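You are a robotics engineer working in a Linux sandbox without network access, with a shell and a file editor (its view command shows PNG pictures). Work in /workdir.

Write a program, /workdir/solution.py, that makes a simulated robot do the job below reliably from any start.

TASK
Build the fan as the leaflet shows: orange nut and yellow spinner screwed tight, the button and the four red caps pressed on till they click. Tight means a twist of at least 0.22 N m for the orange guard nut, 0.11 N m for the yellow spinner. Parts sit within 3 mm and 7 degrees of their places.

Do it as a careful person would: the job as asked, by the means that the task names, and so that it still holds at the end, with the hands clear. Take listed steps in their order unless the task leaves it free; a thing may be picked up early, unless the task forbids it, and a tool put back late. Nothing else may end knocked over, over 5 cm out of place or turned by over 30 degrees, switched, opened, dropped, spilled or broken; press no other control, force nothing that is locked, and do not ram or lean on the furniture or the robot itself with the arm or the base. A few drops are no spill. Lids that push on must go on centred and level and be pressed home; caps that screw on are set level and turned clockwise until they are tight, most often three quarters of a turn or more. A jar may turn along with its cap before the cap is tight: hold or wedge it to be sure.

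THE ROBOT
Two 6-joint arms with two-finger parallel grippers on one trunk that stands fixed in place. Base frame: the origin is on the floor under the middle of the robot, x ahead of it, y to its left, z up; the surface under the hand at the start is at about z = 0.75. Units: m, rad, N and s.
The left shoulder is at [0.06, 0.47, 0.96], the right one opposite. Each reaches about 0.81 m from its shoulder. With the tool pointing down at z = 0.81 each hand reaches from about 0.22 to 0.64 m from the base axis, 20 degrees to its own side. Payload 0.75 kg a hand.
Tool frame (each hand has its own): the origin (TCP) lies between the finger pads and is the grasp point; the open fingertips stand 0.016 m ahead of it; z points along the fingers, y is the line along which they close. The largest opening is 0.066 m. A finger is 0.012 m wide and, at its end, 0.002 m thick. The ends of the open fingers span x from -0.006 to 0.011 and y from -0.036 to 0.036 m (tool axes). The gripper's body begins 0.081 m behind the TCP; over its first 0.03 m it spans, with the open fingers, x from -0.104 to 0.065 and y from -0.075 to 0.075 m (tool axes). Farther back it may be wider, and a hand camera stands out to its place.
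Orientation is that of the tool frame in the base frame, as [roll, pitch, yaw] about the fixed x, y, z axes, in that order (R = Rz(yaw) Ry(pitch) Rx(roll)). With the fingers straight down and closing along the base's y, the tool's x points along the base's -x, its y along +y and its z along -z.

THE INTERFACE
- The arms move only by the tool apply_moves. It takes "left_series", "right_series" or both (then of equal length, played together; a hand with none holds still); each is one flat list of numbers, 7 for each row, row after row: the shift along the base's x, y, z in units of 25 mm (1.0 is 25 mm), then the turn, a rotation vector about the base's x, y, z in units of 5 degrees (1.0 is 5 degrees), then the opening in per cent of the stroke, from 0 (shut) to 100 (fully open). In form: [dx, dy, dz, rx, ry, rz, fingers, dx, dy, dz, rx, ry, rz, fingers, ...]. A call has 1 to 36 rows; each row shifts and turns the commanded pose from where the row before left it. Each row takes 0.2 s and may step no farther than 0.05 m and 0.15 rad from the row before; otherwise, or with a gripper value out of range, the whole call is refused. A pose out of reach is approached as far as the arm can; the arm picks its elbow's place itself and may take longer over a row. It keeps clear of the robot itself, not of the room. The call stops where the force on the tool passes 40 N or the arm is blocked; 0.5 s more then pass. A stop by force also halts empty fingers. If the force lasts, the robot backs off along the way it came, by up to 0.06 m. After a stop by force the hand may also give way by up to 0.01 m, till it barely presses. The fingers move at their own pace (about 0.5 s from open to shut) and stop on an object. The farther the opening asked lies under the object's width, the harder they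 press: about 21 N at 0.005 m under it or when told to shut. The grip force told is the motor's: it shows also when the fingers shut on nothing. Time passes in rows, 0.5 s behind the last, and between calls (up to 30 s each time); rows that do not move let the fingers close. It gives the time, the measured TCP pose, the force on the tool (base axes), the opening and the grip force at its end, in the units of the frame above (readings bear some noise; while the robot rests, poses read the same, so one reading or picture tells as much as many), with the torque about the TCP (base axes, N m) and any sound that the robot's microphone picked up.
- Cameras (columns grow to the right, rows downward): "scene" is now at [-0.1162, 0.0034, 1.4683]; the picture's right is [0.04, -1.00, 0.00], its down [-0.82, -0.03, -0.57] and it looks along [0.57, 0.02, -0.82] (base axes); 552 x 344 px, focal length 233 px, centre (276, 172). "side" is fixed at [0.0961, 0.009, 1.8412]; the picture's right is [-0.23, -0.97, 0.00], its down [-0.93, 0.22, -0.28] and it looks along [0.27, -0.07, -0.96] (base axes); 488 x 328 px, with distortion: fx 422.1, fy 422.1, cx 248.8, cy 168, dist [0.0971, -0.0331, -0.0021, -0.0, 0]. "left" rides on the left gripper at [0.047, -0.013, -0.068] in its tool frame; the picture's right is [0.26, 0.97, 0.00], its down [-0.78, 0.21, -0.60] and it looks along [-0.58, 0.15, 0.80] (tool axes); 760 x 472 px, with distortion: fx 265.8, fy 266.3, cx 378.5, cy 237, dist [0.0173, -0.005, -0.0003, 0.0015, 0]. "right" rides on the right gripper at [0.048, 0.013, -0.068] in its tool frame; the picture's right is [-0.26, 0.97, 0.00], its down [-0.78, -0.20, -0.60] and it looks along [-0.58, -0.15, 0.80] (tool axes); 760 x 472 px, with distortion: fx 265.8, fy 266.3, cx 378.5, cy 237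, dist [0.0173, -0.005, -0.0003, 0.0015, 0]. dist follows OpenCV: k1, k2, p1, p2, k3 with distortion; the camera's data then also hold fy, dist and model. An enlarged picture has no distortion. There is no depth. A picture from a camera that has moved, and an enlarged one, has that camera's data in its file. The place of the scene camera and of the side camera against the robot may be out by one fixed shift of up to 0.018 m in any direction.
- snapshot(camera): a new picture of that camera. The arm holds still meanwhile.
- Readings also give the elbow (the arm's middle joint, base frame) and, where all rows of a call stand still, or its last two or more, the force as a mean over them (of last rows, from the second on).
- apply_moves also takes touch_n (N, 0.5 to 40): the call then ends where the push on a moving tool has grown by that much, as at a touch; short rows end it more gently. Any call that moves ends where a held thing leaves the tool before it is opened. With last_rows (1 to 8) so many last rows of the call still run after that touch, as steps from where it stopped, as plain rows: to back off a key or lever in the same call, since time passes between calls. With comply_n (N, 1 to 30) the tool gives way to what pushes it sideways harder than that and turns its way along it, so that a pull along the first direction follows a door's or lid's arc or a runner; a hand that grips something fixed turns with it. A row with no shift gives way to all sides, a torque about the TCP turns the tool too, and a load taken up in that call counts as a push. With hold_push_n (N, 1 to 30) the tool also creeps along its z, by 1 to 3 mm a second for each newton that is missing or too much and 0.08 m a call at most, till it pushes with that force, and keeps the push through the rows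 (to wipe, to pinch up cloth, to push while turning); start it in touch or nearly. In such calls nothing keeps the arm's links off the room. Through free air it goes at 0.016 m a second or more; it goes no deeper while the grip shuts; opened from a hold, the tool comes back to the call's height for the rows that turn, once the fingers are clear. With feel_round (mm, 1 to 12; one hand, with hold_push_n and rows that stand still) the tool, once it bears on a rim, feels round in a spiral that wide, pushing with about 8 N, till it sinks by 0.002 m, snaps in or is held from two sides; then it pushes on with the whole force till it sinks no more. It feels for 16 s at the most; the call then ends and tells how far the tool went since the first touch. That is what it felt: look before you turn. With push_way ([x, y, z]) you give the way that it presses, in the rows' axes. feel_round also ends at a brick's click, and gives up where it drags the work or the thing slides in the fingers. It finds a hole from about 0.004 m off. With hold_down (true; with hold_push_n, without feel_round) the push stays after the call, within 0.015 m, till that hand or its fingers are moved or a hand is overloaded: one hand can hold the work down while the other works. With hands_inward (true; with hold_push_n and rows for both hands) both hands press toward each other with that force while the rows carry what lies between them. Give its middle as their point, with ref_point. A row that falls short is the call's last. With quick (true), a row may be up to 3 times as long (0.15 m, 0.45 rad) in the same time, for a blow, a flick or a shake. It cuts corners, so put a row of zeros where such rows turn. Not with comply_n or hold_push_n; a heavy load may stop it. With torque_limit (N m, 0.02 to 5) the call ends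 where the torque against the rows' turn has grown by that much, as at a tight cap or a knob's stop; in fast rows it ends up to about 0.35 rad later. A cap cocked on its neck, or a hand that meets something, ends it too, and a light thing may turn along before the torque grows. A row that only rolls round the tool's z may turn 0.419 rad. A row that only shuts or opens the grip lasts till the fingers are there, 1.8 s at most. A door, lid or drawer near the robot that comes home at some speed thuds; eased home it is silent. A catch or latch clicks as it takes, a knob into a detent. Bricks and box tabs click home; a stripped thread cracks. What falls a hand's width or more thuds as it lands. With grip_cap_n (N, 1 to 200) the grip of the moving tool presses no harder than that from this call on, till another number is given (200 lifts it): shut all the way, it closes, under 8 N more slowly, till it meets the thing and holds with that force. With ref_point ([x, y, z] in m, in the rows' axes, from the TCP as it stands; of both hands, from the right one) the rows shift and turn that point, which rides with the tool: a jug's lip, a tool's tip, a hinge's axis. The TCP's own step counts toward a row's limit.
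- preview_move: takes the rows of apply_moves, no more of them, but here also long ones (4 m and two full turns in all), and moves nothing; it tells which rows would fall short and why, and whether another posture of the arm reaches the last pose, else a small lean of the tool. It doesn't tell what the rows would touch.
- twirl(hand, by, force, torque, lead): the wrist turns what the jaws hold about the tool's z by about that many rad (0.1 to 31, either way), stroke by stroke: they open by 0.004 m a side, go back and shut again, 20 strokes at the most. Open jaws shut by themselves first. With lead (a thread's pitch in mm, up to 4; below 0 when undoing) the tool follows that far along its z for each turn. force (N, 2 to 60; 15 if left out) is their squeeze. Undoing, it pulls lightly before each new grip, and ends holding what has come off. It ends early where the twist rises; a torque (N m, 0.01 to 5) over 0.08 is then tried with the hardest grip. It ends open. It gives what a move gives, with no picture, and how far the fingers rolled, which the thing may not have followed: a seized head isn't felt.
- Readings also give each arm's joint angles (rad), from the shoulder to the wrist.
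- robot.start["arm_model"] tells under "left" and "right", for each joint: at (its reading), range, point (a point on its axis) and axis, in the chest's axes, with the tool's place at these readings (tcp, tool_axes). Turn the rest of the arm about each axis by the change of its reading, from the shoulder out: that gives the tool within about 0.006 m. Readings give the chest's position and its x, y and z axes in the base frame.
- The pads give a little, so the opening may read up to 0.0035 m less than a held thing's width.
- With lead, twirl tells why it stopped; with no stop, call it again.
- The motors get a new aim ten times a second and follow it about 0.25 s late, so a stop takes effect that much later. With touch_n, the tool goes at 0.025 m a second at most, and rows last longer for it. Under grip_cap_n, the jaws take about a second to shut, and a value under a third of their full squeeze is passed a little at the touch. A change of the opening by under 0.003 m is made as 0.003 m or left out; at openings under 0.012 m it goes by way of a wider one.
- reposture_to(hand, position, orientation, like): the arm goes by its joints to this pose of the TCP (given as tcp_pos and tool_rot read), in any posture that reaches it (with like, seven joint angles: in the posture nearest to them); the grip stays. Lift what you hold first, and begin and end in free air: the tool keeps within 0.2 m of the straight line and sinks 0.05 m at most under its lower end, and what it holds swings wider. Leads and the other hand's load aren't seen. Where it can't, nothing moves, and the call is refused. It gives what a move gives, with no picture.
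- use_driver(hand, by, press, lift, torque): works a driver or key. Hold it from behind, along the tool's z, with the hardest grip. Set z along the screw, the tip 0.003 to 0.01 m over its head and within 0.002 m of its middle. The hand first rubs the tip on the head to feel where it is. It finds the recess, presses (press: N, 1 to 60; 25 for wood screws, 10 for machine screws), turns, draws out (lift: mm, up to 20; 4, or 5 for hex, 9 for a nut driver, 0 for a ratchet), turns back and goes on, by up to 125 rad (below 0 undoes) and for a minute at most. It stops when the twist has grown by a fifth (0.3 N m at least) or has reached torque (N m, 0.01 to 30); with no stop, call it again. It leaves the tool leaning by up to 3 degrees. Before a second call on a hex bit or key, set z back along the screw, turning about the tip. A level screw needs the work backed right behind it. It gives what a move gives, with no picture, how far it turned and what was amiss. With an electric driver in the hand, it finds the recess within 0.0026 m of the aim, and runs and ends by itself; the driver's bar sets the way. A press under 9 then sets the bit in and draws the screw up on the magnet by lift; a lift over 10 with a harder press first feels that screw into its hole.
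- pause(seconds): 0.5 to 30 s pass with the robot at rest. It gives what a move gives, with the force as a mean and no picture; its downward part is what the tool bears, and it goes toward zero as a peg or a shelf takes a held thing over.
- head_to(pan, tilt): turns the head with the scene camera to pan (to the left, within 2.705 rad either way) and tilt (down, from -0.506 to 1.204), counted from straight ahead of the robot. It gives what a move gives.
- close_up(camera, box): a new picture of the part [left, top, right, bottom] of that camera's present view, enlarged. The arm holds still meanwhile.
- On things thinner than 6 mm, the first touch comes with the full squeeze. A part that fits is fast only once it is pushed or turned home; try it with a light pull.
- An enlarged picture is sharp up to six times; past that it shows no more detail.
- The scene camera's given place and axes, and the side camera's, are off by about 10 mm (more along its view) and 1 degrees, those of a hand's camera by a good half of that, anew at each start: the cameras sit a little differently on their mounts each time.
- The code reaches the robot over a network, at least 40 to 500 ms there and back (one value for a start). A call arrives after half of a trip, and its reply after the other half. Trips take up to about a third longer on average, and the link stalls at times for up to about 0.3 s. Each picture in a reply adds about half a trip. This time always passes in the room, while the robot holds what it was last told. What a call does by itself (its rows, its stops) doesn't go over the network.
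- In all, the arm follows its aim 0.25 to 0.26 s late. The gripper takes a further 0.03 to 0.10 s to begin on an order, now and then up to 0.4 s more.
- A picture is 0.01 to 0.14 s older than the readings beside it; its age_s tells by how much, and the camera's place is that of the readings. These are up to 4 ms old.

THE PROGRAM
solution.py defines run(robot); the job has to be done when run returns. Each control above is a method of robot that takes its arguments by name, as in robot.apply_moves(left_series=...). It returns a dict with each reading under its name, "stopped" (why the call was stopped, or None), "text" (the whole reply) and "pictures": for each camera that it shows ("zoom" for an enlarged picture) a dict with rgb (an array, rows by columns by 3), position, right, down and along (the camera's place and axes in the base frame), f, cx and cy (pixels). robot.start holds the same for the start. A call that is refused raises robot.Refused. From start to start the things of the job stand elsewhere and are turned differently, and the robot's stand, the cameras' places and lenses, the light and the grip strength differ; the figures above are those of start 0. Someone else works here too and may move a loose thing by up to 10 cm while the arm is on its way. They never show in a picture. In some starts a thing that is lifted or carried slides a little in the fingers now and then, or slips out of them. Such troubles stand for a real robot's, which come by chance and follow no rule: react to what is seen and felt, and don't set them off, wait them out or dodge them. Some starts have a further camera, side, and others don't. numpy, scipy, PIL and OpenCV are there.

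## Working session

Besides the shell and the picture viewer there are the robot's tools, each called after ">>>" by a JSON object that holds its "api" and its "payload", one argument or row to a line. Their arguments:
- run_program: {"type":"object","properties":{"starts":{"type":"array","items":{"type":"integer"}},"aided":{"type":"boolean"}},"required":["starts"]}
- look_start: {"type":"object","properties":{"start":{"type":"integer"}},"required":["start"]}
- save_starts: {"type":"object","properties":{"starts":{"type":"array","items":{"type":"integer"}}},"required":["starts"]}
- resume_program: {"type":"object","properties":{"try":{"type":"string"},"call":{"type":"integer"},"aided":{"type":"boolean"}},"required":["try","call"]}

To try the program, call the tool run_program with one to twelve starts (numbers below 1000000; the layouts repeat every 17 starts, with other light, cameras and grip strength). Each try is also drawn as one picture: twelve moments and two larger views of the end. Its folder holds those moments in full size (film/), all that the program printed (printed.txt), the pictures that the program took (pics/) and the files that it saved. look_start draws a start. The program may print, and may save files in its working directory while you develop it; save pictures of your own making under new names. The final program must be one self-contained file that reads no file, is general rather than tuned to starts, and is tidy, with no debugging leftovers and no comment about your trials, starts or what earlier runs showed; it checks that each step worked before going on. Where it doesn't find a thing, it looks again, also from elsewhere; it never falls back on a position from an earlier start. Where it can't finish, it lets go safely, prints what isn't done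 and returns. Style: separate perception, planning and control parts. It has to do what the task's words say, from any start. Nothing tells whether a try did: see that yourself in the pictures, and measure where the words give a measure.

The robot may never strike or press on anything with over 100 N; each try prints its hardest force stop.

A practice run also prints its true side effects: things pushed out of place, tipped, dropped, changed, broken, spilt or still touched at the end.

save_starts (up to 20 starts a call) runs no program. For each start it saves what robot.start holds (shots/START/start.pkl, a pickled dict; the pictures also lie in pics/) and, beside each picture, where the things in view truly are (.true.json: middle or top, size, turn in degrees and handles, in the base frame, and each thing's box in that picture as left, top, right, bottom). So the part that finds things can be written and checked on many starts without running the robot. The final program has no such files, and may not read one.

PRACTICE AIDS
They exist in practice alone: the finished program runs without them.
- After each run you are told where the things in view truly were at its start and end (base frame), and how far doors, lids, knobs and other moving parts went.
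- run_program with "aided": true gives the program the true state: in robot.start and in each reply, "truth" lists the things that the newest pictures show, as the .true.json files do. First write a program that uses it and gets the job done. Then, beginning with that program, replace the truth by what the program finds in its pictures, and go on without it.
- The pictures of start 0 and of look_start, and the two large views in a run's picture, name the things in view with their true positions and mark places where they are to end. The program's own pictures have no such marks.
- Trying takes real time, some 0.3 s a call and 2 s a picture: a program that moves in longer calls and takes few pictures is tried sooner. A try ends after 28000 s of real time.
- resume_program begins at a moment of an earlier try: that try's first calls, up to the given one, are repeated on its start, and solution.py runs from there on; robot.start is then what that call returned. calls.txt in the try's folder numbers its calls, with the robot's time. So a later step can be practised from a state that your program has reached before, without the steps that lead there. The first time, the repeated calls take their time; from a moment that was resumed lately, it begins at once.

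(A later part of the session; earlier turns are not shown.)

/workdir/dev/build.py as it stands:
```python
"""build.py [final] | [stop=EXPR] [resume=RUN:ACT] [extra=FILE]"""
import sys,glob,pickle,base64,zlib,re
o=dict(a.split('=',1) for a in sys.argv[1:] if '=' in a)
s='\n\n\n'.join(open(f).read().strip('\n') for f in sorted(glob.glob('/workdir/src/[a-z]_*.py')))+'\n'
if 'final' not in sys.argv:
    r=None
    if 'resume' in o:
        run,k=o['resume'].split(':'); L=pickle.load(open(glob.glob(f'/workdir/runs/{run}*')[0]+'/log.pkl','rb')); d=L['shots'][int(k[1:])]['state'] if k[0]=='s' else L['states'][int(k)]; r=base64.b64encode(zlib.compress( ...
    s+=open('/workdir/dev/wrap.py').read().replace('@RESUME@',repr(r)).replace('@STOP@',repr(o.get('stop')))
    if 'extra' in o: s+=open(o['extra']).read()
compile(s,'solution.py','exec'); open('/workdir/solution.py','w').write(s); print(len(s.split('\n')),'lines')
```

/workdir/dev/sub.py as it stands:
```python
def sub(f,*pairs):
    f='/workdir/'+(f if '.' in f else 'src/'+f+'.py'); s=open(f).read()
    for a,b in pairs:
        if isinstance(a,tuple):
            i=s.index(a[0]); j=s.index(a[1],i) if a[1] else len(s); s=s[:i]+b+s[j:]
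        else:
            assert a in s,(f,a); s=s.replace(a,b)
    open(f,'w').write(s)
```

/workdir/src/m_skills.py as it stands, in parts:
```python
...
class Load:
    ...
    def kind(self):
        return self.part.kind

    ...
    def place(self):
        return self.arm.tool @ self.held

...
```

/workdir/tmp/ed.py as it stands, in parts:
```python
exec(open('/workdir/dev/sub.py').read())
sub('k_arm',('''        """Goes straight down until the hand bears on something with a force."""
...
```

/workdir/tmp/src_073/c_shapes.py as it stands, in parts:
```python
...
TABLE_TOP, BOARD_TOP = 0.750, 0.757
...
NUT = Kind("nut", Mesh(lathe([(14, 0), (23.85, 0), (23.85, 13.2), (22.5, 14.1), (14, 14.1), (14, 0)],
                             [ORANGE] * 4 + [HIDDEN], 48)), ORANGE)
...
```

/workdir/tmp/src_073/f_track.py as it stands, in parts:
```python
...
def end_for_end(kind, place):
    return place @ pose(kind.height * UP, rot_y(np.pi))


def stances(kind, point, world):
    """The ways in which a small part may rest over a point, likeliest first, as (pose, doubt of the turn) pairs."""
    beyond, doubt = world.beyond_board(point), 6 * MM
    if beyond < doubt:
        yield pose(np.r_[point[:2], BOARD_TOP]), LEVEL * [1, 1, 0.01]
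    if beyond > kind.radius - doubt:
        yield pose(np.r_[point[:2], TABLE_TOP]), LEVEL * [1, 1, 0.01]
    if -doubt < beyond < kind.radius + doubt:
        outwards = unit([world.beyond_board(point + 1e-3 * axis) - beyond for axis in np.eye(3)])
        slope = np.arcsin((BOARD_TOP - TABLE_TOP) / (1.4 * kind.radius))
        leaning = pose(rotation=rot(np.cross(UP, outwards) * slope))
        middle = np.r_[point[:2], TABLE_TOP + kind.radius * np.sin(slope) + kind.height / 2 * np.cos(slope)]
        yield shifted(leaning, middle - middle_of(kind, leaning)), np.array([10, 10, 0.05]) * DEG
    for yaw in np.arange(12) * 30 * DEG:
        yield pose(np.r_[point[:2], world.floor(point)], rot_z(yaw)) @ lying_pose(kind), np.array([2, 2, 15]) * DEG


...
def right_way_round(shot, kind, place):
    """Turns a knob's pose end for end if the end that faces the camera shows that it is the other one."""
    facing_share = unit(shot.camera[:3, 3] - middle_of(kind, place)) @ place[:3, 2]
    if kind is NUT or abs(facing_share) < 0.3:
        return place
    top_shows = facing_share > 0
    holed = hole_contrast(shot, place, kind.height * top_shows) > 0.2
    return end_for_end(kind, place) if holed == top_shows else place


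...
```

```bash
cd /workdir && ls; ls runs 2>/dev/null | tail -5; grep -l "does not come tight" */*/printed.txt 2>/dev/null | head -20; cat dev/tr.py | head -40; cat dev/wrap.py
```

```text
dev
pics
runs
shots
solution.py
src
start0
tmp
081_start95
081_start96
081_start97
081_start98
081_start99
runs/081_start101/printed.txt
"""tr.py RUN a b [level]: level 0 = acts only, 1 = skills, 2 = all"""
import sys,re,glob
run=sorted(glob.glob(f'/workdir/runs/{sys.argv[1]}*'))[0]; a,b=int(sys.argv[2]),int(sys.argv[3]); lv=int(sys.argv[4]) if len(sys.argv)>4 else 1
n=0
for l in open(run+'/trace.txt'):
    m=re.match(r' *(\d+) (.*)',l)
    if m: n=int(m[1]); t=m[2].strip()
    else:
        t=l.strip()
        if lv<2 and 'tilt' in t or t.startswith('board'): continue
    if not a<=n<=b: continue
    t=re.sub(r' +',' ',t).replace('[ ','[').replace(' ]',']').replace('. ',' ').replace('.]',']').replace('-0 ','0 ')
    if lv<2 and re.match(r'(shot|-> True|watch_load|sight_seat|grasp|take|next_transfer|let_go|try_viewpoint|REPLY.*sank and bears.*None|\.hole)',t): continue
    if lv<1 and not re.match(r'(===|PRINT|-> (left|right|no plan)|REFUSED|end|Trace|\w*Error)',t): continue
    if lv<2:
        t=re.sub(r' moved \[[^\]]*\]$','',t); t=re.sub(r' F \[[^\]]* ([^ \]]+)\]',r' Fz \1',t); t=t.replace('(right hand): ','').replace('(left hand): ','')
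    print(n,t[:190])


# ---------------------------------------------------------------- development wrapper
import pickle, sys, time, base64, zlib, traceback, re
np.set_printoptions(precision=1, suppress=True, linewidth=200)
KINDS = {k.name: k for k in (FOOT, REAR, FRONT, PROPELLER, NUT, SPINNER, BUTTON, CAP)}
TRUE_NAMES = {'foot': 'fan foot with motor', 'rear guard': 'rear guard', 'front guard': 'front guard', 'propeller': 'blue propeller',
              'nut': 'orange guard nut', 'spinner': 'yellow spinner', 'button': 'black push button', 'cap': 'red guard cap'}
RESUME = @RESUME@
STOP = @STOP@
class D:
    calls = []; shots = []; states = []; lines = []; pics = 0; job = None; truth = []; n0 = 0; depth = 0; t0 = time.time(); setbacks = 0
_print = print
def note(*a):
    D.lines.append('%4d %s' % (D.n0 + len(D.calls), '  ' * D.depth + ' '.join(str(x) for x in a)))
def print(*a):
    D.setbacks += 'Setback' in str(a[0]); note('PRINT', *a); _print(D.n0 + len(D.calls), *a)
def dump_world(w):
    if w is None: return None
    return dict(board=w.board, foot=w.foot.place, loose=[(p.kind.name, p.place) for p in w.loose], fitted=[(STEPS.index(s), p.place) for s, p in w.fitted.items()])
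def load_world(d):
    return World(d['board'], Part(FOOT, squared(d['foot'])), [Part(KINDS[n], squared(p)) for n, p in d['loose']], {STEPS[i]: Part(STEPS[i].kind, squared(p)) for i, p in d['fitted']})
def dump_lens(l): return l and dict(told=l.told, errors=l.errors.copy(), gains=l.gains)
def dump_job(j):
    return dict(call=D.n0 + len(D.calls), world=dump_world(j.world), scene=dump_lens(j.scene), station=j.station, surveyed=j.surveyed,
                pending=j.pending and STEPS.index(j.pending), fast=j.fastened, strokes=j.strokes, start=D.start,
                load=j.load and dict(side=j.load.arm.side, kind=j.load.kind.name, held=j.load.held, hold=j.load.plan.hold),
                arms={s: dict(lens=dump_lens(a.lens), aim=a.aim, aim_known=a.aim_known, lead=a.lead, sag=a.sag, fingers=a.fingers) for s, a in j.arms.items()},
                readings={k: v for k, v in j.link.readings.items() if k not in ('pictures', 'truth', 'text')})
def load_job(robot, d):
    j = Job.__new__(Job); j.link = Link(robot); j.link.readings = d['readings']; j.arms = {}
    for s, v in d['arms'].items():
        a = j.arms[s] = Arm.__new__(Arm); a.link, a.side, a.chain = j.link, s, Chain(d['start'], s)
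        a.lens = Lens(v['lens']['told'], a.chain); a.lens.errors[:], a.lens.gains = v['lens']['errors'], v['lens']['gains']
        for k in ('aim', 'aim_known', 'lead', 'sag', 'fingers'): setattr(a, k, v[k])
    j.chains = {s: a.chain for s, a in j.arms.items()}
    j.scene = Lens(d['scene']['told']); j.scene.errors, j.scene.gains = d['scene']['errors'], d['scene']['gains']
    j.world = d['world'] and load_world(d['world']); j.station, j.surveyed = d['station'], d['surveyed']; j.pending = None if d.get('pending') is None else STEPS[d['pending']]; j.fastened = int(d.get('fast') or 0); j.strokes = d.get('strokes', 0)
    if d['load']:
        l = d['load']; p = Part(KINDS[l['kind']], j.arms[l['side']].tool @ l['held']); j.load = Load(j.arms[l['side']], p, l['held'], Transfer(0, l['side'], p, l.get('hold')))
    return j
def patch(owner, name):
    def deco(f):
        old = owner[name] if isinstance(owner, dict) else getattr(owner, name)
        new = lambda *a, **k: f(old, *a, **k)
        if isinstance(owner, dict): owner[name] = new
        else: setattr(owner, name, new)
    return deco
G = globals()
@patch(Link, 'call')
def _(old, s, name, **k):
    try: r = old(s, name, **k)
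    except Setback as e:
        note('REFUSED', name, e); raise
    D.calls.append((name, k, {a: b for a, b in r.items() if a not in ('pictures',)}))
    D.pics += len(r.get('pictures') or {})
    if r.get('truth') is not None and name in ('snapshot',): D.truth = r['truth']
    if r.get('stopped') or r.get('heard'): note('REPLY', re.sub('stopped in row|the commanded pose.*', '', str(r.get('stopped'))), r.get('heard'))
    return r
def versus(kind, place):
    best = None
    for t in D.truth:
        if t['name'] == TRUE_NAMES.get(kind.name):
            c = middle_of(kind, place) if kind is not FOOT else apply(place, [.0293, 0, .078])
            e = (c - t['centre']) * 1e3
            if best is None or length(e) < length(best[0]): best = e, t
    return '' if best is None else 'err %s tilt %s' % (best[0], best[1].get('tilt')) + (' yaw %s' % best[1].get('yaw') if kind in (REAR, FRONT) else '')
def show(kind, p): return '%s %s tilt %.1f yaw %.1f %s' % (kind.name, p[:3, 3] * 1e3, tilt_of(p) / DEG, heading(p[:3, 0]) / DEG, versus(kind, p))
D.quiet = False
@patch(G, 'measure_with')
def _(old, shot, kind, guess, *a, **k):
    f = old(shot, kind, guess, *a, **k)
    if not D.quiet: note('. %.2f/%d' % (f.share, f.count), show(kind, f.place), 'moved', difference(f.place, guess) * [1e3, 1e3, 1e3, 57.3, 57.3, 57.3])
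    return f
@patch(G, 'settle_small')
def _(old, shot, kind, *a):
    q, D.quiet = D.quiet, True; f = old(shot, kind, *a); D.quiet = q
    note('.s %.2f/%d' % (f.share, f.count), show(kind, f.place)); return f
@patch(G, 'hole_contrast')
def _(old, *a):
    r = old(*a); note('.hole %.2f' % r); return r
@patch(G, 'sight_fingers')
def _(old, *a):
    r = old(*a); note('.fingers', r and '%.2f/%d' % (r.fit.share, r.fit.count)); return r
@patch(Crew, 'shoot')
def _(old, s, camera, lens, subjects=(), opening=None):
    first = D.pics; shot = old(s, camera, lens, subjects, opening)
    note('shot', len(D.shots), camera, len(shot.views))
    D.shots.append(dict(camera=camera, first=first, count=len(shot.views), opening=opening, state=dump_job(s), stack=[f.name for f in traceback.extract_stack() if f.name not in ('_', '<lambda>')][-5:]))
    return shot
def brief(x):
    if isinstance(x, Transfer):
        return 'no plan' if not x.part else '%s %s tilt %.0f cost %.1f %s' % (x.side, show(x.part.kind, x.part.place), angle_between(x.hold[:3, 2], -UP) / DEG * np.sign(-x.hold[2, 0] + 1e-9), x.cost,
            'step %d' % STEPS.index(x.step) if x.step else 'to %s' % (x.spot[:3, 3] * 1e3))
    if isinstance(x, Step): return x.kind.name
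    if isinstance(x, Arm): return x.side
    if isinstance(x, Part): return x.kind.name
    if isinstance(x, (float, np.floating)): return '%.4f' % x
    if isinstance(x, np.ndarray): return str(x[:3, 3] * 1e3) if x.shape == (4, 4) else str(x * 1e3) if x.size < 7 else ''
    if isinstance(x, (tuple,)): return ' '.join(map(brief, x))
    return '' if isinstance(x, (Shot, list, World, dict)) else str(x)
def trace(owner, name, after=None):
    @patch(owner, name)
    def _(old, s, *a, **k):
        note(name, *map(brief, a)); D.depth += 1; t = time.process_time()
        try: r = old(s, *a, **k)
        finally: D.depth -= 1
        if r is not None or after: note(' ->', brief(r), after(s, *a) if after else '', '(%.0fs)' % (time.process_time() - t) if time.process_time() - t > 3 else '')
        return r
for n in 'grasp take set_down drag bring_home insert height_on_seat centre_over screw_on push_on let_go sight_seat recover put_back next_transfer try_viewpoint'.split(): trace(Job, n)
trace(Job, 'watch_load', lambda s, *a: 'held %s %s o %.1f' % (s.load.held[:3, 3] * 1e3, s.load.held[:3, 2] / DEG, s.load.arm.opening * 1e3))
trace(Job, 'survey', lambda s: '\n      '.join([''] + [show(p.kind, p.place) for p in s.world.parts] + ['board %s %.1f' % (s.world.board[:3, 3] * 1e3, heading(s.world.board[:3, 0]) / DEG)]))
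trace(Job, 'calibrate_arm', lambda s, a, *_: '%s %s scene %s' % (a.lens.errors[:3] * 1e3, a.lens.errors[3:] / DEG, s.scene.errors[:6] * [1e3, 1e3, 1e3, 57, 57, 57]))
for n in ('tighten',): trace(Job, n, lambda s, a, *_: 'twist %.2f q6 %.2f' % (a.twist, a.angles[5]))
@patch(Arm, 'push')
def _(old, s, *a, **k):
    before = s.tool; old(s, *a, **k); t = s.link.readings['text']; note('push', *a, k, 'moved', difference(s.tool, before) * [1e3, 1e3, 1e3, 57, 57, 57], 'F', np.array(s.reading('ft_force')), re.findall('first touch: (.*)', t))
trace(G, 'plan_station')
@patch(Arm, 'creep')
def _(old, s, target, point=np.zeros(3), *a, **k):
    r = old(s, target, point, *a, **k); note('creep left %.1f miss %s turn %s F %s' % (r * 1e3, s.miss(target, point) * 1e3, difference(target, s.tool)[3:] / DEG, np.array(s.reading('ft_force')))); return r
@patch(Arm, 'shut')
def _(old, s, *a):
    before = s.tool; old(s, *a); note('shut %.1f moved %s' % (s.opening * 1e3, (s.tool - before)[:3, 3] * 1e3))
class Halt(BaseException): pass
@patch(Job, 'act')
def _(old, s):
    D.states.append(dump_job(s)); note('=== act', len(D.states) - 1, 'cpu %.0f wall %.0f' % (time.process_time(), time.time() - D.t0)); save()
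    if STOP and eval(STOP): raise Halt
    return old(s)
@patch(Job, '__init__')
def _(old, s, robot):
    if RESUME:
        d = pickle.loads(zlib.decompress(base64.b64decode(RESUME))); D.start, D.n0 = d['start'], d['call']; s.__dict__ = load_job(robot, d).__dict__; s.begin = lambda: None
    else:
        D.start = {k: robot.start[k] for k in ('arm_model', 'chest position', 'chest axes')}; old(s, robot)
    D.job = s
def save():
    open('trace.txt', 'w').write('\n'.join(D.lines) + '\n')
    pickle.dump(dict(n0=D.n0, calls=D.calls, shots=D.shots, states=D.states), open('log.pkl', 'wb'))
_run = run
def run(robot):
    try: _run(robot)
    except Halt: _print('halted')
    except Exception: note(traceback.format_exc()); _print(traceback.format_exc()[-700:])
    finally:
        note('end cpu %.0f wall %.0f' % (time.process_time(), time.time() - D.t0)); save(); _print('calls', len(D.calls), 'cpu %.0f wall %.0f' % (time.process_time(), time.time() - D.t0))
```

```bash
cd /workdir && cat src/c_shapes.py | sed -n 1,129p
```

```text
# Every part's own frame has its origin in the middle of its underside and z up its axis.
# The foot's origin lies under the shaft, with x towards the toe.
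PIN_ANGLES = np.pi / 4 + np.arange(4) * np.pi / 2
PIN_CIRCLE = 99 * MM
WIRES = 32                              # the front guard's radial wires; there is a gap at each lug
PEG = np.array([100, 0, 20]) * MM
PAD = np.array([3.6, 0, 11]) * MM       # the middle between the finger pads, in the tool frame
TABLE_TOP, BOARD_TOP = 0.750, 0.757
BOARD_HALF = np.array([0.155, 0.4])
WORK_PLACE = np.array([0.5, 0.0, BOARD_TOP])        # the middle of the space ahead that both arms reach


def on_pin_circle(angle):
    return pose(level(angle) * PIN_CIRCLE, rot_z(angle))


def shaft_mesh():
    """The threaded boss and the shaft on top of the motor."""
    return Mesh(lathe([(13.5, 97.3), (13.5, 112.5), (5.9, 112.5), (5.9, 117), (2.95, 117), (2.95, 155), (2, 156),
                       (0, 156)], [CREAM] * 2 + [STEEL] * 5, 24))


def foot_mesh():
    plate = np.array([(125.1, 0), (124.7, 17.9), (119.5, 31.4), (109.3, 41.4), (96.1, 46.4), (40.1, 55.3), (-8, 62.6),
                      (-21.6, 61.2), (-37.2, 55.8), (-51.7, 44.3), (-61.7, 28.2), (-65.2, 12.8), (-65.7, 0),
                      (-65.6, -29.8), (-57.6, -49.5), (-40.5, -62.2), (-22.1, -64.4), (-8.1, -62.2), (40, -54.4),
                      (96, -45.8), (109.2, -41.2), (119.5, -31.3), (124.6, -17.9)])
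    inset = plate + 1.5 * unit(np.roll(plate, -1, 0) - np.roll(plate, 1, 0))[:, ::-1] * [-1, 1]
    key = square(14.8, 8)[1::2]
    lofts = [prism([(inset, 2.2), (plate, 5.2), (plate, 18.2), (inset, 20.7)], CREAM),
             lathe([(0, 30), (28, 30), (36.1, 42), (36.1, 93), (34.1, 95), (0, 95)], CREAM),
             prism([(key, 95), (key, 97.3)], DARK),
             *shaft_mesh().lofts,
             lathe([(2.9, 20), (2.9, 29.3), (2.3, 29.9), (0, 29.9)], DARK, 16, pose(PEG * [1, 1, 0]))]
    bracket = np.vstack([circle(15.7, 16)[:9], [(-19, -43), (19, -43)]])
    for angle in (0, np.pi):
        place = pose(63 * MM * UP, rot_z(angle) @ rot([np.pi / 2, 0, 0]))
        lofts.append(prism([(bracket, 37.5), (bracket, 43.6)], CREAM, place))
        lofts.append(lathe([(8.75, 43.6), (8.75, 49.4), (7.2, 50.9), (0, 50.9)], GREEN, 24, place))
    return Mesh(*lofts)


def rear_guard_mesh():
    hole, hub = square(15.55, 48), circle(37.05, 48)
    lug = np.vstack([np.roll(circle(8.9, 24), 6, 0)[:13], [(-13, 8.9), (-13, -8.9)]])
    lofts = [lathe(ring(82.95, 88, 33.8, 42.1), GREEN, 96),
             loft([(hole, 0), (hub, 0), (hub, 3.1), (hole, 3.1), (hole, 0)], GREEN)]
    for angle in PIN_ANGLES:
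        lofts.append(prism([(lug, 37.4), (lug, 42)], GREEN, on_pin_circle(angle)))
        lofts.append(lathe([(2.95, 42), (2.95, 54.2), (2.35, 54.8), (0, 54.8)], GREEN, 16, on_pin_circle(angle)))
    return Mesh(*lofts)


def front_guard_mesh():
    bridge = np.array([(-14, -6.1), (-6, -6.1), (-6, 6.1), (-14, 6.1)])
    lofts = [lathe(ring(83.05, 88, 0, 6), GREEN, 96),
             lathe([(0, 41), (20, 41), (20, 53.5), (18, 55.8), (13.1, 55.8), (0, 56)], [GREEN] * 4 + [CREAM])]
    for angle in PIN_ANGLES:
        lofts.append(lathe(ring(3.65, 9, 0, 3.9), GREEN, 24, on_pin_circle(angle)))
        lofts.append(prism([(bridge, 0), (bridge, 3.9)], GREEN, on_pin_circle(angle)))
    return Mesh(*lofts)


def propeller_mesh():
    blade = np.array([(13.4, -5.3, 5.7), (39.9, -17.9, 4.1), (47.5, -20.6, 3.9), (55, -20.7, 4), (62.3, -16.9, 4.7),
                      (68.2, -8.3, 6), (71.3, 4.5, 7.8), (70.4, 18.4, 9.8), (63.9, 32.9, 12.1), (54.4, 42.1, 14.2),
                      (46.4, 44.8, 15.4), (39, 42, 16.6), (27.5, 21.3, 15.7), (21.1, 13.4, 15), (11.3, 4.8, 14.4)])
    sections = [(blade[:, :2], blade[:, 2] - 0.6), (blade[:, :2], blade[:, 2])]
    return Mesh(lathe(ring(3.35, 16.1, 0, 28), BLUE),
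                *(prism(sections, BLUE, pose(rotation=rot_z(k * np.pi / 2))) for k in range(4)))


def knob_mesh(radius, shoulder, crown, height, paint):
    """A round cap with a bevelled top and a blind hole underneath; the crown is (radius, height)."""
    return Mesh(lathe([(0, 1), (3.3, 1), (3.3, 0), (radius, 0), (radius, shoulder), crown, (0, height)],
                      [HIDDEN] * 2 + [paint] * 4))


def finger_mesh(opening):
    """Both fingers in the tool frame. Only their slim ends are modelled closely enough to be fitted."""
    sections = [(-70, -24, 26, 9, 52), (-38, -21, 24, 5, 46), (-24, -16, 16.4, 3.9, 19.7), (16, -1.4, 8.6, -0.1, 1.6)]
    lofts = []
    for side in (1, -1):
        outlines = [((np.array([(x1, y0), (x1, y1), (x0, y1), (x0, y0)]) + [0, opening / MM / 2]) * [1, side], z)
                    for z, x0, x1, y0, y1 in sections]
        lofts.append(prism([(outline[::side], z) for outline, z in outlines], [HIDDEN] * 3 + [FINGER] * 2))
    return Mesh(*lofts)


def cloud_of(*meshes, spacing=4 * MM):
    """Points spread over the surfaces of meshes."""
    points = []
    for quad in (mesh.points[face] for mesh in meshes for face in mesh.faces):
        sides = np.linalg.norm(quad - np.roll(quad, 1, 0), axis=1)
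        u, v = (np.linspace(0, 1, int(span / spacing) + 2)[:, None] for span in (sides[1::2].max(), sides[::2].max()))
        near, far = quad[0] + u * (quad[1] - quad[0]), quad[3] + u * (quad[2] - quad[3])
        points.append((near + v[:, None] * (far - near)).reshape(-1, 3))
    points = np.vstack(points)
    return points[np.unique(np.floor(points / spacing), axis=0, return_index=True)[1]]


class Kind:
    """One kind of part. The cage is the profile of a guard's wires, which are too thin to be fitted."""

    def __init__(self, name, mesh, paint, period=0.0, cage=None):
        self.name, self.mesh, self.paint, self.cage = name, mesh, paint, cage
        self.period = period        # the turn about its axis after which it looks the same; 0 for round parts
        self.radius = np.linalg.norm(mesh.points[:, :2], axis=1).max()
        self.height = mesh.points[:, 2].max()

    def cloud(self):
        return cloud_of(self.mesh, *([Mesh(lathe(self.cage, HIDDEN))] if self.cage else []))


FOOT = Kind("foot", foot_mesh(), CREAM, 2 * np.pi)
REAR = Kind("rear guard", rear_guard_mesh(), GREEN, np.pi / 2, [(37, 2), (62, 4), (76, 11), (84, 22), (86, 34)])
FRONT = Kind("front guard", front_guard_mesh(), GREEN, np.pi / 2, [(86, 6), (84, 18), (76, 30), (60, 39), (20, 43)])
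PROPELLER = Kind("propeller", propeller_mesh(), BLUE, np.pi / 2)
NUT = Kind("nut", Mesh(lathe([(14, 0), (23.85, 0), (23.85, 13.2), (22.5, 14.1), (14, 14.1), (14, 0)],
                             [ORANGE] * 4 + [HIDDEN], 48)), ORANGE)
SPINNER = Kind("spinner", knob_mesh(13.47, 16.2, (10.75, 19.7), 21, YELLOW), YELLOW)
BUTTON = Kind("button", knob_mesh(10.95, 14.7, (10.2, 16.5), 17, DARK), DARK)
CAP = Kind("cap", knob_mesh(7.98, 15.85, (7.25, 17.45), 18, RED), RED)

GUARDS = Kind("guards", joined((REAR.mesh, pose()), (FRONT.mesh, pose(42.1 * MM * UP))), GREEN, np.pi / 2)
DRUM = Kind("guards without lugs",
            Mesh(lathe([(0, 0), (62, 0), (88, 33.8), (88, 48.1), (20, 60), (20, 98), (0, 98)], HIDDEN, 48)), GREEN)
SMALL = (NUT, SPINNER, BUTTON, CAP)
```

```bash
cd /workdir && python dev/tr.py 081_start101 0 2000 0 | head -60; grep -n "height_on_seat" -A6 runs/081_start101/trace.txt | grep -e "->" | head; cat src/i_holds.py
```

```text
58 === act 0 cpu 12 wall 112
66 PRINT Setback: the nut is not where it was.
66 === act 1 cpu 16 wall 149
74 PRINT Setback: the nut is not where it was.
74 === act 2 cpu 20 wall 181
85 === act 3 cpu 25 wall 222
85 -> left button [326.8 -15 757.2] tilt 0.1 yaw 0.0 err [-1.2 -1 -0.3] tilt 0 tilt 15 cost 0.2 step 0 (183s)
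123 === act 4 cpu 210 wall 1103
125 === act 5 cpu 210 wall 1106
125 -> left cap [311.9 27 757.1] tilt 0.1 yaw -0.0 err [-1.1 -1 0.1] tilt 0 tilt 0 cost 0.2 to [510 150 757]
153 === act 6 cpu 213 wall 1137
153 -> right spinner [349.2 -154.3 757.2] tilt 0.0 yaw -0.0 err [-0.8 -1.3 -0.3] tilt 0 tilt 0 cost 0.3 to [410 -210 757] (4s)
186 === act 7 cpu 218 wall 1170
186 -> right nut [607.3 -138.7 767.9] tilt 163.3 yaw -8.9 err [-1.7 -1.8 -1.8] tilt 15 tilt 142 cost 18.7 to [346.6 -344.1 783.3]
218 === act 8 cpu 223 wall 1211
218 -> right nut [341.9 -341.1 780.6] tilt 88.8 yaw -59.7 err [0.5 -4.2 -1.2] tilt 90 tilt -42 cost 5.0 to [350 -330 758.7]
247 === act 9 cpu 228 wall 1248
247 -> left foot [484.3 9.7 757.3] tilt 0.5 yaw 180.0 err [-0.3 -1.4 0.6] tilt 0 tilt 22 cost 0.7 to [377.5 -35.3 757]
277 === act 10 cpu 230 wall 1279
277 -> left rear guard [499.1 309.8 756.9] tilt 0.0 yaw 0.2 err [-0.9 -0.2 -0.7] tilt 0 yaw -90.0 tilt 0 cost 0.0 step 1
318 === act 11 cpu 233 wall 1319
319 === act 12 cpu 233 wall 1320
319 -> right nut [350.5 -329.1 760.3] tilt 0.8 yaw -91.5 err [-1.5 -2 3.4] tilt 180 tilt -8 cost 0.1 step 2
329 PRINT Setback: the fingers did not get round the nut.
333 === act 13 cpu 234 wall 1331
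340 === act 14 cpu 236 wall 1339
343 === act 15 cpu 237 wall 1343
343 -> right nut [395.7 -352.4 760.1] tilt 0.3 yaw 143.5 err [-2.4 -0.4 3.2] tilt 180 tilt 0 cost 0.1 step 2
381 === act 16 cpu 240 wall 1405
662 PRINT Setback: the nut does not come tight.
666 === act 17 cpu 242 wall 1711
1193 PRINT Setback: the nut does not come tight.
1197 === act 18 cpu 245 wall 2264
1765 PRINT Setback: the nut does not come tight.
1769 === act 19 cpu 248 wall 2833
272- 125  -> -0.0003  
441- 319  -> -0.0007  
484- 340  -> -0.0012  
548- 383  -> 0.0017  
623- 674  -> 0.0010  
712-1205  -> 0.0023  
807-1777  -> 0.0013  
886-2319  -> 0.0017  

# ======================================================================================
# Planning: how to hold a part and where to take it
# ======================================================================================

FULL_OPENING = 66 * MM
LOOK_BACK = 55 * MM         # how far short of a part the hand stops to look at it
FIRST_LOOK = 34 * MM        # how high a part is held over the fan for the first look at its seat
HOVER = 12 * MM             # how high it is held over its seat for the last look
STEEPEST = 38 * DEG         # how far the hand can lean just above the board
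RELAY_COST = 3.0
LYING_COST = 12.0
YAWS = np.arange(24) * 15 * DEG
EYE = np.array([47, -13, -68]) * MM         # where the left hand's camera sits in the tool frame; the right mirrors it
EYE_EDGE = np.array([-0.97, 0.26, 0.08])    # the inward normal of the upper edge of its view


@dataclass
class Grip:
    """Where the pads take a part."""
    height: float
    width: float
    gap: float = 14 * MM    # how much wider the fingers open to pass it
    radius: float = 0.0     # how far from its axis

    @property
    def wide(self):
        return min(FULL_OPENING, self.width + self.gap)

    @property
    def loose(self):
        """The opening that just frees the part."""
        return self.width + 8 * MM


GRIPS = {FOOT: Grip(107 * MM, 27 * MM), REAR: Grip(36 * MM, 5 * MM, 23 * MM, 85.5 * MM),
         FRONT: Grip(51 * MM, 40 * MM), PROPELLER: Grip(24.5 * MM, 32.2 * MM), NUT: Grip(10 * MM, 47.7 * MM),
         SPINNER: Grip(12 * MM, 27 * MM), BUTTON: Grip(11 * MM, 22 * MM), CAP: Grip(12 * MM, 16 * MM)}


def hold_pose(kind, side, tilt, hand=1):
    """The tool's pose in a part's frame. A leaning hand holds nearer to its tips, which keeps them off the floor."""
    grip, rotation = GRIPS[kind], facing(side, tilt)
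    pad = PAD + 3 * MM * np.sin(2 * tilt) ** 2 * UP
    height = grip.height if abs(tilt) < 2 else kind.height - grip.height
    return pose(height * UP + hand * grip.radius * level(side + np.pi / 2) - rotation @ pad, rotation)


def likenesses(kind):
    """The turns about its axis that make no difference to a part's fit."""
    return turns_about_z(np.arange(4) * np.pi / 2 if kind in (REAR, FRONT) else YAWS)


@functools.cache
def holds_of(kind):
    """The tilts of the distinct ways to hold a part, and their poses by way and by likeness."""
    tilts = [0, 8, 15, 22, 28, 33, 38, 42] + [52, 58, 90, 142, 148] * (kind in SMALL)
    ways = list(itertools.product(YAWS[:6] if kind in (REAR, FRONT) else [0.0],
                                  np.unique(np.outer(tilts, [DEG, -DEG])), (1, -1) if kind is REAR else (1,)))
    return np.array([way[1] for way in ways]), np.array([likenesses(kind) @ hold_pose(kind, *way) for way in ways])


def tilt_cost(tilts):
    steepness = (np.minimum(np.abs(tilts), 50 * DEG) / (30 * DEG)) ** 2
    return 0.5 * (steepness + steepness ** 2) * np.where(tilts < 0, 1.3, 1)


def add_crowding(costs, obstacles, tools, opening, chain=None):
    """Adds the crowding to the costs of tool poses, leaving out those that cannot be the least in their row."""
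    sums = np.full(costs.shape, np.inf)
    for row in np.ndindex(costs.shape[:-1]):
        for k in np.argsort(costs[row]):
            if costs[row][k] >= sums[row].min():
                break
            sums[row][k] = costs[row][k] + obstacles.crowding(tools[row][k], opening, chain)
    return sums


def pick_costs(chain, kind, tools, obstacles=None):
    """What it costs to take or leave a part at each of an array of tool poses."""
    costs = chain.strain(tools) + 0.2 * chain.strain(backed(tools, LOOK_BACK)) + 5 * tools[..., 2, 1] ** 2
    costs[tools[..., 2, 2] > -np.cos(48 * DEG)] = np.inf
    return add_crowding(costs, obstacles, tools, GRIPS[kind].wide, chain) if obstacles else costs


def seat_costs(chain, step, tools, obstacles=None):
    """What it costs to bring a part home with each of an array of tool poses."""
    costs = chain.strain(lifted(tools, step.over + HOVER)) + 0.2 * chain.strain(tools)
    costs[tools[..., 2, 2] > -np.cos(48 * DEG)] = np.inf
    return add_crowding(costs, obstacles, tools, GRIPS[step.kind].loose, chain) if obstacles else costs


@functools.cache
def seat_crowding(step):
    """The crowding of each of a part's holds at its seat, which is the same wherever the fan stands."""
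    place = pose(WORK_PLACE)
    obstacles = Obstacles(World(place, None, []).before(step, place), walls=False)
    return np.array([[obstacles.crowding(tool, GRIPS[step.kind].loose) if tilt_of(tool) > 132 * DEG else np.inf
                      for tool in way] for way in place @ step.home @ holds_of(step.kind)[1]])


@functools.cache
def sight_costs(step, mirrored):
    """A cost for each way of holding a part in which the hand's camera sees it or its seat badly."""
    tilts, holds = holds_of(step.kind)
    if step.kind is not REAR:       # seen along its axis, the spinner shows neither its tilt nor its range
        return (step.kind is SPINNER) * np.clip(-tilts / (8 * DEG), 0, 2.5)
    tools, flip = lifted(step.home, step.over + FIRST_LOOK) @ holds, [1, -1 if mirrored else 1, 1]
    shown = [[np.mean((apply(inverse(tool), FOOT.cloud) * flip - EYE) @ EYE_EDGE > 0) for tool in way] for way in tools]
    return 20 * shortfall(np.mean(shown, 1), 0.35) ** 2


def seat_costs_by_way(chain, step, foot_place, obstacles=None):
    tilts, holds = holds_of(step.kind)
    costs = seat_costs(chain, step, foot_place @ step.home @ holds, obstacles)
    costs = costs if obstacles else costs + seat_crowding(step)
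    return costs.min(1) + tilt_cost(tilts) + sight_costs(step, chain.shoulder[1] < 0)


@dataclass
class Transfer:
    """A part to be taken by an arm with a hold; it goes to a spot on the board, or else to a step's seat."""
    cost: float
    side: str = None
    part: Part = None
    hold: np.ndarray = None
    spot: np.ndarray = None
    step: Step = None


NO_TRANSFER = Transfer(np.inf)


def cheapest(plans):
    return min([NO_TRANSFER, *plans], key=lambda plan: plan.cost)


def plan_fitting(chains, world, parts, step):
    """The best way to take one of these parts straight to its seat."""
    holds, obstacles, plans = holds_of(step.kind)[1], Obstacles(world), []
    for side, chain in chains.items():
        seats = seat_costs_by_way(chain, step, world.foot.place, obstacles)
        ways = np.flatnonzero(np.isfinite(seats))
        for part in parts if len(ways) else []:
            costs = pick_costs(chain, part.kind, part.place @ holds[ways], obstacles) + seats[ways, None]
            best = np.unravel_index(np.argmin(costs), costs.shape)
            plans.append(Transfer(costs[best], side, part, holds[ways][best], step=step))
    return cheapest(plans)


def plan_seating(chain, world, step, held):
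    """The turn about its axis with which a part in the hand is best brought home; None if there is none."""
    turns = likenesses(step.kind) if step.kind in (REAR, FRONT) else turns_about_z(np.arange(72) * 5 * DEG)
    tools = world.seat(step) @ turns @ inverse(held)
    for height in (0.0, step.rest):
        costs = seat_costs(chain, step, lifted(tools, height), Obstacles(world))
        if np.isfinite(costs.min()):
            return turns[np.argmin(costs)]
    return None


def plan_release(world, part, tool):
    """How wide the fingers can open around a part without coming near to anything else."""
    grip, obstacles = GRIPS[part.kind], Obstacles(world)
    openings = np.linspace(min(FULL_OPENING, grip.width + 26 * MM), grip.loose, 7)
    rooms = [min(obstacles.hand_room(tool, width), obstacles.floor_room(tool, width), 4 * MM) for width in openings]
    return openings[np.argmax(np.array(rooms) > max(rooms) - 0.5 * MM)]


def plan_push(chains, world, step):
    """How the shut fingertips are best set on the top of a part at its home."""
    obstacles, plans = Obstacles(world.before(step, world.foot.place)), []
    tips = np.r_[PAD[:2], FINGER_SECTIONS[-1, 0]]
    for (side, chain), tilt in itertools.product(chains.items(), np.array([0, 10, 20, 30, 40]) * DEG):
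        holds = np.array([pose(step.kind.height * UP - facing(yaw, tilt) @ tips, facing(yaw, tilt)) for yaw in YAWS])
        tools = world.seat(step) @ holds
        costs = add_crowding(chain.strain(lifted(tools, 15 * MM)) + tilt_cost(tilt), obstacles, tools, 0.0, chain)
        plans.append(Transfer(costs.min(), side, world.fitted[step], holds[np.argmin(costs)], step=step))
    return cheapest(plans)


def plan_viewpoint(chains, world, part, axis=None):
    """An arm and a pose from which its camera sees a part from close by, along an axis if one is given."""
    obstacles, sight, point = Obstacles(world), unit(-EYE * [1, 0, 1]), middle_of(part.kind, part.place)
    rotations = [facing(yaw, tilt * DEG) for yaw in YAWS for tilt in (-15, 0, 15, 30)]
    tools = np.array([pose(point - away * turn @ sight, turn) for turn in rotations for away in (0.08, 0.12, 0.16)])
    rays = tools[:, :3, :3] @ sight
    others = cKDTree(np.vstack([apply(other.place, other.kind.cloud) for other in world.parts if other is not part]))
    gaps = others.query(point - rays[:, None] * np.linspace(0.01, 0.16, 31)[:, None], distance_upper_bound=AMPLE)[0]
    costs = 20 * np.linalg.norm(tools[:, :3, 3] - point, axis=1) + 2 * shortfall(gaps, 12 * MM).sum(1)
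    costs += 4 * (1 + rays[:, 2]) if axis is None else 12 * shortfall(np.abs(rays @ axis), 0.65)
    options = [(cost, side, tool) for side, chain in chains.items()
               for cost, tool in zip(costs + chain.strain(tools), tools)]
    for cost, side, tool in sorted(options, key=lambda option: option[0]):
        if np.isfinite(cost) and obstacles.room(chains[side], tool, FULL_OPENING) > 15 * MM:
            return side, tool
    return None, None


def plan_lowering(chain, world, kind, spot, hold, held):
    """The tool's pose for setting down a part that lies in the hand otherwise than the planned hold has it."""
    planned, obstacles = spot @ hold, Obstacles(world)
    righting = rotvec(rot_between((planned @ held)[:3, 2], spot[:3, 2]))
    for share in (1.0, 0.5, 0.0):
        tool = nudged(planned, np.r_[0, 0, 0, share * righting])
        points = apply(tool @ held, kind.mesh.points)
        tool = shifted(tool, np.r_[(spot - tool @ held)[:2, 3], (world.floor(points) - points[:, 2]).max()])
        if np.isfinite(chain.strain(tool) + obstacles.crowding(tool, GRIPS[kind].wide, chain)):
            break
    return tool


def resting_pose(kind, tilt):
    """How a part that is held with a tilt is set down: upright or on its side, or at a lean that it drops back from."""
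    lying = abs(tilt) > 70 * DEG
    rotation = rot_y(np.sign(tilt) * max(lying * np.pi / 2, abs(tilt) - STEEPEST))
    middle, lowest = rotation[0, 2] * kind.height / 2, (kind.mesh.points @ rotation[2]).min()
    return pose([-middle * lying, 0, -lowest], rotation)


def free_spots(kind, board, taken):
    """Places on the board where a part can stand clear of these points, and what their nearness costs."""
    margin = [55 * MM, -61 * MM] if kind is FRONT else min(kind.radius, 40 * MM) + 15 * MM
    spots = apply(board, level_grid(np.zeros(3), BOARD_HALF - margin, 20 * MM).reshape(-1, 3))
    gaps = cKDTree(taken[:, :2]).query(spots[:, :2])[0] - kind.radius
    return spots[gaps > 15 * MM], 2 * shortfall(gaps[gaps > 15 * MM], 60 * MM) ** 2


class Prospect:
    """How a part could be taken on from one place or another once its turn has come, with the foot at a station."""

    def __init__(self, chains, world, part, station):
        steps = world.steps_for(part.kind)
        self.chains, self.kind = chains, part.kind
        due = steps[0] is world.steps_left[0] and station is world.foot.place
        self.world = (world if due else world.before(steps[0], station)).without(part)
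        self.obstacles = Obstacles(self.world)
        self.seats = {side: np.min([seat_costs_by_way(chain, step, station, self.obstacles) for step in steps], 0)
                      for side, chain in chains.items()}

    def cost(self, place, exact=True):
        """The cost of taking it to its seat if it stands, else of standing it up."""
        tilts, holds = holds_of(self.kind)
        best = np.inf
        for side, chain in self.chains.items():
            after = self.seats[side] if tilt_of(place) < 1 else np.where(np.abs(tilts) < 70 * DEG, LYING_COST, np.inf)
            ways = np.isfinite(after)
            picks = pick_costs(chain, self.kind, place @ holds[ways], self.obstacles if exact else None)
            best = (picks + after[ways, None]).min(initial=best)
        return best


def relay_options(chain, side, part, picks, spots, spot_costs):
    """Ways for an arm to set a part down, costed as if nothing else stood near the spot."""
    tilts, holds = holds_of(part.kind)
    ways = np.flatnonzero(np.isfinite(picks.min(1)))
    if not len(ways):
        return
    chosen = holds[ways, np.argmin(picks[ways], 1)]
    resting = np.array([resting_pose(part.kind, tilts[way]) @ holds[way, 0] for way in ways])
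    tools = turns_about_z(YAWS) @ resting[:, None]
    way_costs = picks.min(1) + tilt_cost(tilts) + LYING_COST * (np.abs(tilts) > 70 * DEG)
    for spot, spot_cost in zip(spots, spot_costs):
        costs = pick_costs(chain, part.kind, shifted(tools, spot)) + way_costs[ways, None]
        for way, turn in zip(*np.unravel_index(np.argsort(costs, None)[:24:4], costs.shape)):
            place = shifted(tools[way, turn], spot) @ inverse(chosen[way])
            yield Transfer(costs[way, turn] + spot_cost, side, part, chosen[way], place)


def plan_relay(chains, world, part, station, keep_clear=()):
    """The best way to set a part down so that it can be fitted when the foot is at a station."""
    kind, prospect, rest = part.kind, Prospect(chains, world, part, station), world.without(part)
    now, meanwhile = Obstacles(world), Obstacles(rest)
    spots, costs = free_spots(kind, world.board, np.vstack([rest.cloud(), prospect.world.cloud(), *keep_clear]))
    costs += np.linalg.norm(spots - part.place[:3, 3], axis=1) + [prospect.cost(pose(spot), False) for spot in spots]
    options = [plan for side, chain in chains.items() for plan in relay_options(
        chain, side, part, pick_costs(chain, kind, part.place @ holds_of(kind)[1], now), spots, costs)]
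    plans = []
    for plan in sorted(options, key=lambda plan: plan.cost):
        if len(plans) == 20 or plan.cost >= cheapest(plans).cost:
            break
        plan.cost += meanwhile.crowding(plan.spot @ plan.hold, GRIPS[kind].wide, chains[plan.side])
        if np.isfinite(plan.cost):
            rest_place = settled(kind, plan.spot)
            plan.cost += prospect.cost(rest_place) - min(prospect.cost(rest_place, False), LYING_COST)
            plans += [plan] * bool(np.isfinite(plan.cost))
    return cheapest(plans)


def plan_unloading(chain, world, taken):
    """A spot for a part that was taken for a transfer which cannot be done."""
    kind, obstacles = taken.part.kind, Obstacles(world)
    picks = np.where(np.abs(holds_of(kind)[1] - taken.hold).max((2, 3)) < 1e-6, 0, np.inf)
    spots, costs = free_spots(kind, world.board, world.cloud())
    costs += 3 * np.linalg.norm(spots - taken.part.place[:3, 3], axis=1)
    options = sorted(relay_options(chain, taken.side, taken.part, picks, spots, costs), key=lambda plan: plan.cost)
    return next((plan for plan in options if np.isfinite(
        plan.cost + obstacles.crowding(plan.spot @ plan.hold, GRIPS[kind].wide, chain))), NO_TRANSFER)


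def plan_fetching(chains, world, part, station, keep_clear=()):
    """A relay for a part, or else for one that stands in the way of the hand that would take it."""
    plan = plan_relay(chains, world, part, station, keep_clear)
    if plan.part:
        return plan
    plan = plan_relay(chains, World(world.board, world.foot, [part], world.fitted), part, station, keep_clear)
    if not plan.part:
        return plan
    tool = part.place @ plan.hold
    hand = apply(tool, HAND_CLOUD)
    for other in sorted(world.without(part).loose, key=lambda other: length((other.place - part.place)[:3, 3])):
        if Obstacles(World(world.board, other, []), walls=False).hand_room(tool, GRIPS[part.kind].wide) < 5 * MM:
            low = hand[hand[:, 2] < BOARD_TOP + other.kind.height]
            plan = plan_relay(chains, world, other, station, [low, *keep_clear])
            if plan.part:
                return plan
    return NO_TRANSFER
```

```bash
cd /workdir && for f in runs/0[4-8]*/trace.txt; do n=$(grep -E " nut \[.* err .* tilt (1[0-9][0-9]|[5-9][0-9])( |$)" $f | grep -cE "err \[[^]]*\] tilt (1[0-9][0-9]|[5-9][0-9])( |$)"); [ "$n" -gt 0 ] && echo $f $n; done; echo; grep -c "nut has slipped" runs/0[4-8]*/printed.txt | grep -v ":0"; echo; ls runs | sed 's/_.*//' | sort | uniq -c | awk '$1>=8{printf "%s:%s ",$2,$1}'
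```

```text
runs/081_start101/trace.txt 50


048:12 058:8 059:12 060:12 063:12 065:12 068:12 069:12 072:12 073:12 081:12 
```

```bash
cd /workdir && python dev/tr.py 081_start101 58 218 2 | grep -v "^[0-9]* \(shot\|creep\|push\|shut\)" | grep -i "nut\|===\|PRINT" | cut -c1-170 | head -60
```

```text
58 === act 0 cpu 12 wall 112
63 .s 0.84/114 nut [578.9 -133.1 780.2] tilt 74.9 yaw -11.9 err [-21.3 3 19] tilt 15
63 nut [578.9 -133.1 780.2] tilt 74.9 yaw -11.9 err [-21.3 3 19] tilt 15
66 .s 0.30/133 nut [590.5 -138.7 756.3] tilt 0.3 yaw 0.0 err [-16.4 -1.7 0.3] tilt 15
66  0.41/173 nut [576.8 -138.9 773.8] tilt 51.6 yaw -11.6 err [-24.6 -1.8 15.2] tilt 15 moved [-2.1 -5.8 -6.4 -7.3 -22.8 5]
66 PRINT Setback: the nut is not where it was.
66 === act 1 cpu 16 wall 149
71 .s 0.83/115 nut [594.9 -135.4 780.2] tilt 104.2 yaw -9.8 err [-18.9 2.4 15.5] tilt 15
71 nut [594.9 -135.4 780.2] tilt 104.2 yaw -9.8 err [-18.9 2.4 15.5] tilt 15
74 .s 0.33/142 nut [597.4 -138.5 754.5] tilt 0.4 yaw -0.0 err [-9.6 -1.5 -1.5] tilt 15
74  0.28/123 nut [605.4 -138.7 773.8] tilt 122.6 yaw -8.1 err [-7.5 -0.8 7] tilt 15 moved [10.5 -3.2 -6.4 -1.9 -18.4 -0.7]
74 PRINT Setback: the nut is not where it was.
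74 === act 2 cpu 20 wall 181
79 .s 0.84/114 nut [594.8 -135.4 780.2] tilt 104.4 yaw -10.6 err [-19 2.5 15.5] tilt 15
79 nut [594.8 -135.4 780.2] tilt 104.4 yaw -10.6 err [-19 2.5 15.5] tilt 15
82 .s 0.27/114 nut [586.2 -134.8 757.6] tilt 0.4 yaw -0.0 err [-20.8 2.2 1.6] tilt 15
82  0.65/229 nut [605.1 -138 768.6] tilt 136.6 yaw -10.6 err [-6.7 -0.1 0.5] tilt 15 moved [10.2 -2.6 -11.6 -4 -32 -3.2]
85 .s 0.25/131 nut [595.5 -146.6 780.8] tilt 89.6 yaw 47.2 err [-10.7 -2.6 17.9] tilt 15
85  0.86/380 nut [607.3 -138.7 767.9] tilt 163.3 yaw -10.2 err [-1.7 -1.8 -1.8] tilt 15 moved [2.2 -0.7 -0.6 -8.8 -25.9 1.8]
85 === act 3 cpu 25 wall 222
123 === act 4 cpu 210 wall 1103
125 === act 5 cpu 210 wall 1106
153 === act 6 cpu 213 wall 1137
186 === act 7 cpu 218 wall 1170
186 -> right nut [607.3 -138.7 767.9] tilt 163.3 yaw -8.9 err [-1.7 -1.8 -1.8] tilt 15 tilt 142 cost 18.7 to [346.6 -344.1 783.3]
186 take right nut [607.3 -138.7 767.9] tilt 163.3 yaw -8.9 err [-1.7 -1.8 -1.8] tilt 15 tilt 142 cost 18.7 to [346.6 -344.1 783.3]
186 grasp right nut [607.3 -138.7 767.9] tilt 163.3 yaw -8.9 err [-1.7 -1.8 -1.8] tilt 15 tilt 142 cost 18.7 to [346.6 -344.1 783.3]
189 .s 0.83/472 nut [604.5 -138.4 754.7] tilt 15.8 yaw -0.2 err [-0.6 -1.3 -1.5] tilt 15
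189  0.83/473 nut [608.2 -138.1 767.2] tilt 163.5 yaw -5.6 err [-0.8 -1.2 -2.5] tilt 15 moved [0.9 0.6 -0.7 0.7 -0.2 3.1]
201  0.85/438 nut [607.1 -138.7 811] tilt 165.2 yaw -8.8 err [-0.7 -0.7 -1.9] tilt 15 moved [-0.1 0.1 -0.4 0.5 -1.5 -0.3]
206  0.90/462 nut [348 -344.9 818.2] tilt 105.4 yaw 72.8 err [0.2 -3.9 -0.7] tilt 75 moved [0.2 -0.3 0 0.5 -0.1 -0.7]
218 .s 0.90/528 nut [348.5 -352.2 781.1] tilt 90.2 yaw -124.5 err [0 -3.2 -0.9] tilt 90
218  0.95/534 nut [341.9 -341.1 780.6] tilt 88.8 yaw -101.9 err [0.5 -4.2 -1.2] tilt 90 moved [-3.5 3.6 -0.2 -1.5 0.3 0.6]
218 === act 8 cpu 223 wall 1211
218 -> right nut [341.9 -341.1 780.6] tilt 88.8 yaw -59.7 err [0.5 -4.2 -1.2] tilt 90 tilt -42 cost 5.0 to [350 -330 758.7]
218 take right nut [341.9 -341.1 780.6] tilt 88.8 yaw -59.7 err [0.5 -4.2 -1.2] tilt 90 tilt -42 cost 5.0 to [350 -330 758.7]
218 grasp right nut [341.9 -341.1 780.6] tilt 88.8 yaw -59.7 err [0.5 -4.2 -1.2] tilt 90 tilt -42 cost 5.0 to [350 -330 758.7]
```

```bash
cd /workdir && cp -r src tmp/src_081 && python - <<'E'
exec(open('/workdir/dev/sub.py').read())
sub('f_track',
("""    if -doubt < beyond < kind.radius + doubt:
""","""    if -kind.radius < beyond < kind.radius + doubt:
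"""),
("""        middle = np.r_[point[:2], TABLE_TOP + kind.radius * np.sin(slope) + kind.height / 2 * np.cos(slope)]
""","""        middle = np.r_[point[:2], TABLE_TOP + kind.radius * np.sin(slope) + kind.height / 2 * np.cos(slope)]
        middle += max(0.0, -beyond) * outwards
"""),
("""    if kind is NUT or abs(facing_share) < 0.3:
        return place
""","""    if kind is NUT:     # its ends look alike, and it is too flat to roll over
        return end_for_end(kind, place) if place[2, 2] < -0.5 else place
    if abs(facing_share) < 0.3:
        return place
"""))
E
cat dev/rep.py; python dev/build.py 'stop=D.setbacks>=8 or len(D.states)>60'
```

```text
"""Replays shots of a run offline."""
exec(open('/workdir/dev/off.py').read())
_w=open('/workdir/dev/wrap.py').read()
exec(_w[_w.index('KINDS ='):_w.index('RESUME =')]); exec(_w[_w.index('def load_world'):_w.index('def dump_lens')]); exec(_w[_w.index('def load_job'):_w.index('def patch')])
class Rb: start={}
class Run:
    def __init__(s,name):
        s.dir=sorted(glob.glob(f'/workdir/runs/{name}*'))[0]; s.L=pickle.load(open(s.dir+'/log.pkl','rb'))
        s.files=[f for f in sorted(glob.glob(s.dir+'/pics/*.png'),key=lambda f:(int(os.path.basename(f).split('_')[0]),f)) if not os.path.basename(f).startswith('000_')]
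        s.n0=s.L.get('n0',0)
        if s.n0: s.files=s.files[len(s.files)-sum(len(r['pictures']) if 'pictures' in r else 0 for n,k,r in s.L['calls']):] if 0 else [f for f in s.files if os.path.basename(f).split('_')[0]!=os.path.basename(s.files[0]).split('_')[0]]
    def index(s,call): return min(range(len(s.L['shots'])),key=lambda i:abs(s.L['shots'][i]['state']['call']-call))
    def pic(s,k):
        f=s.files[k]; d=json.load(open(f[:-4]+'.json')); d['rgb']=cv2.imread(f)[:,:,::-1]; return d
    def shot(s,call):
        d=s.L['shots'][s.index(call)]; j=load_job(Rb,d['state']); lens=j.scene if d['camera']=='scene' else j.arms[d['camera']].lens
        return j,lens.shot([View(s.pic(d['first']+k),lens.gains) for k in range(d['count'])],d['opening'])
    def after(s,call):
        c=s.L['shots'][s.index(call)]['state']['call']
        return load_job(Rb,min([d for d in s.L['states']+[x['state'] for x in s.L['shots']] if d['call']>=c and d is not s.L['shots'][s.index(call)]['state']],key=lambda d:d['call']))
    def truth(s,call):
        for n,k,r in s.L['calls'][:call-s.n0][::-1]:
            if n=='snapshot' and r.get('truth'): return r['truth']
def overlay(shot,parts,v=-1,scale=1,others=()):
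    view=shot.views[v]; items=[]
    for p in parts:
        pl=inverse(shot.camera)@p.place; o=outline_of(view,p.kind.mesh,pl,shot.bodies([q for q in [*parts,*others] if q is not p]))
        if len(o.edges)<3: continue
        pts,px,n=o.locate(p.kind.mesh,pl); span=int(np.clip(.6*MM*view.f/np.median(pts[:,2]),2,70)); off,clear=find_edges(o,px,n,span)
        good=(clear>.3)&(np.abs(off)<3*np.hypot(.35,.07*MM*view.f/pts[:,2])); items+=[(px[good],(0,255,0)),(px[~good],(255,0,255))]
    return draw(view,items,scale)
3184 lines
```

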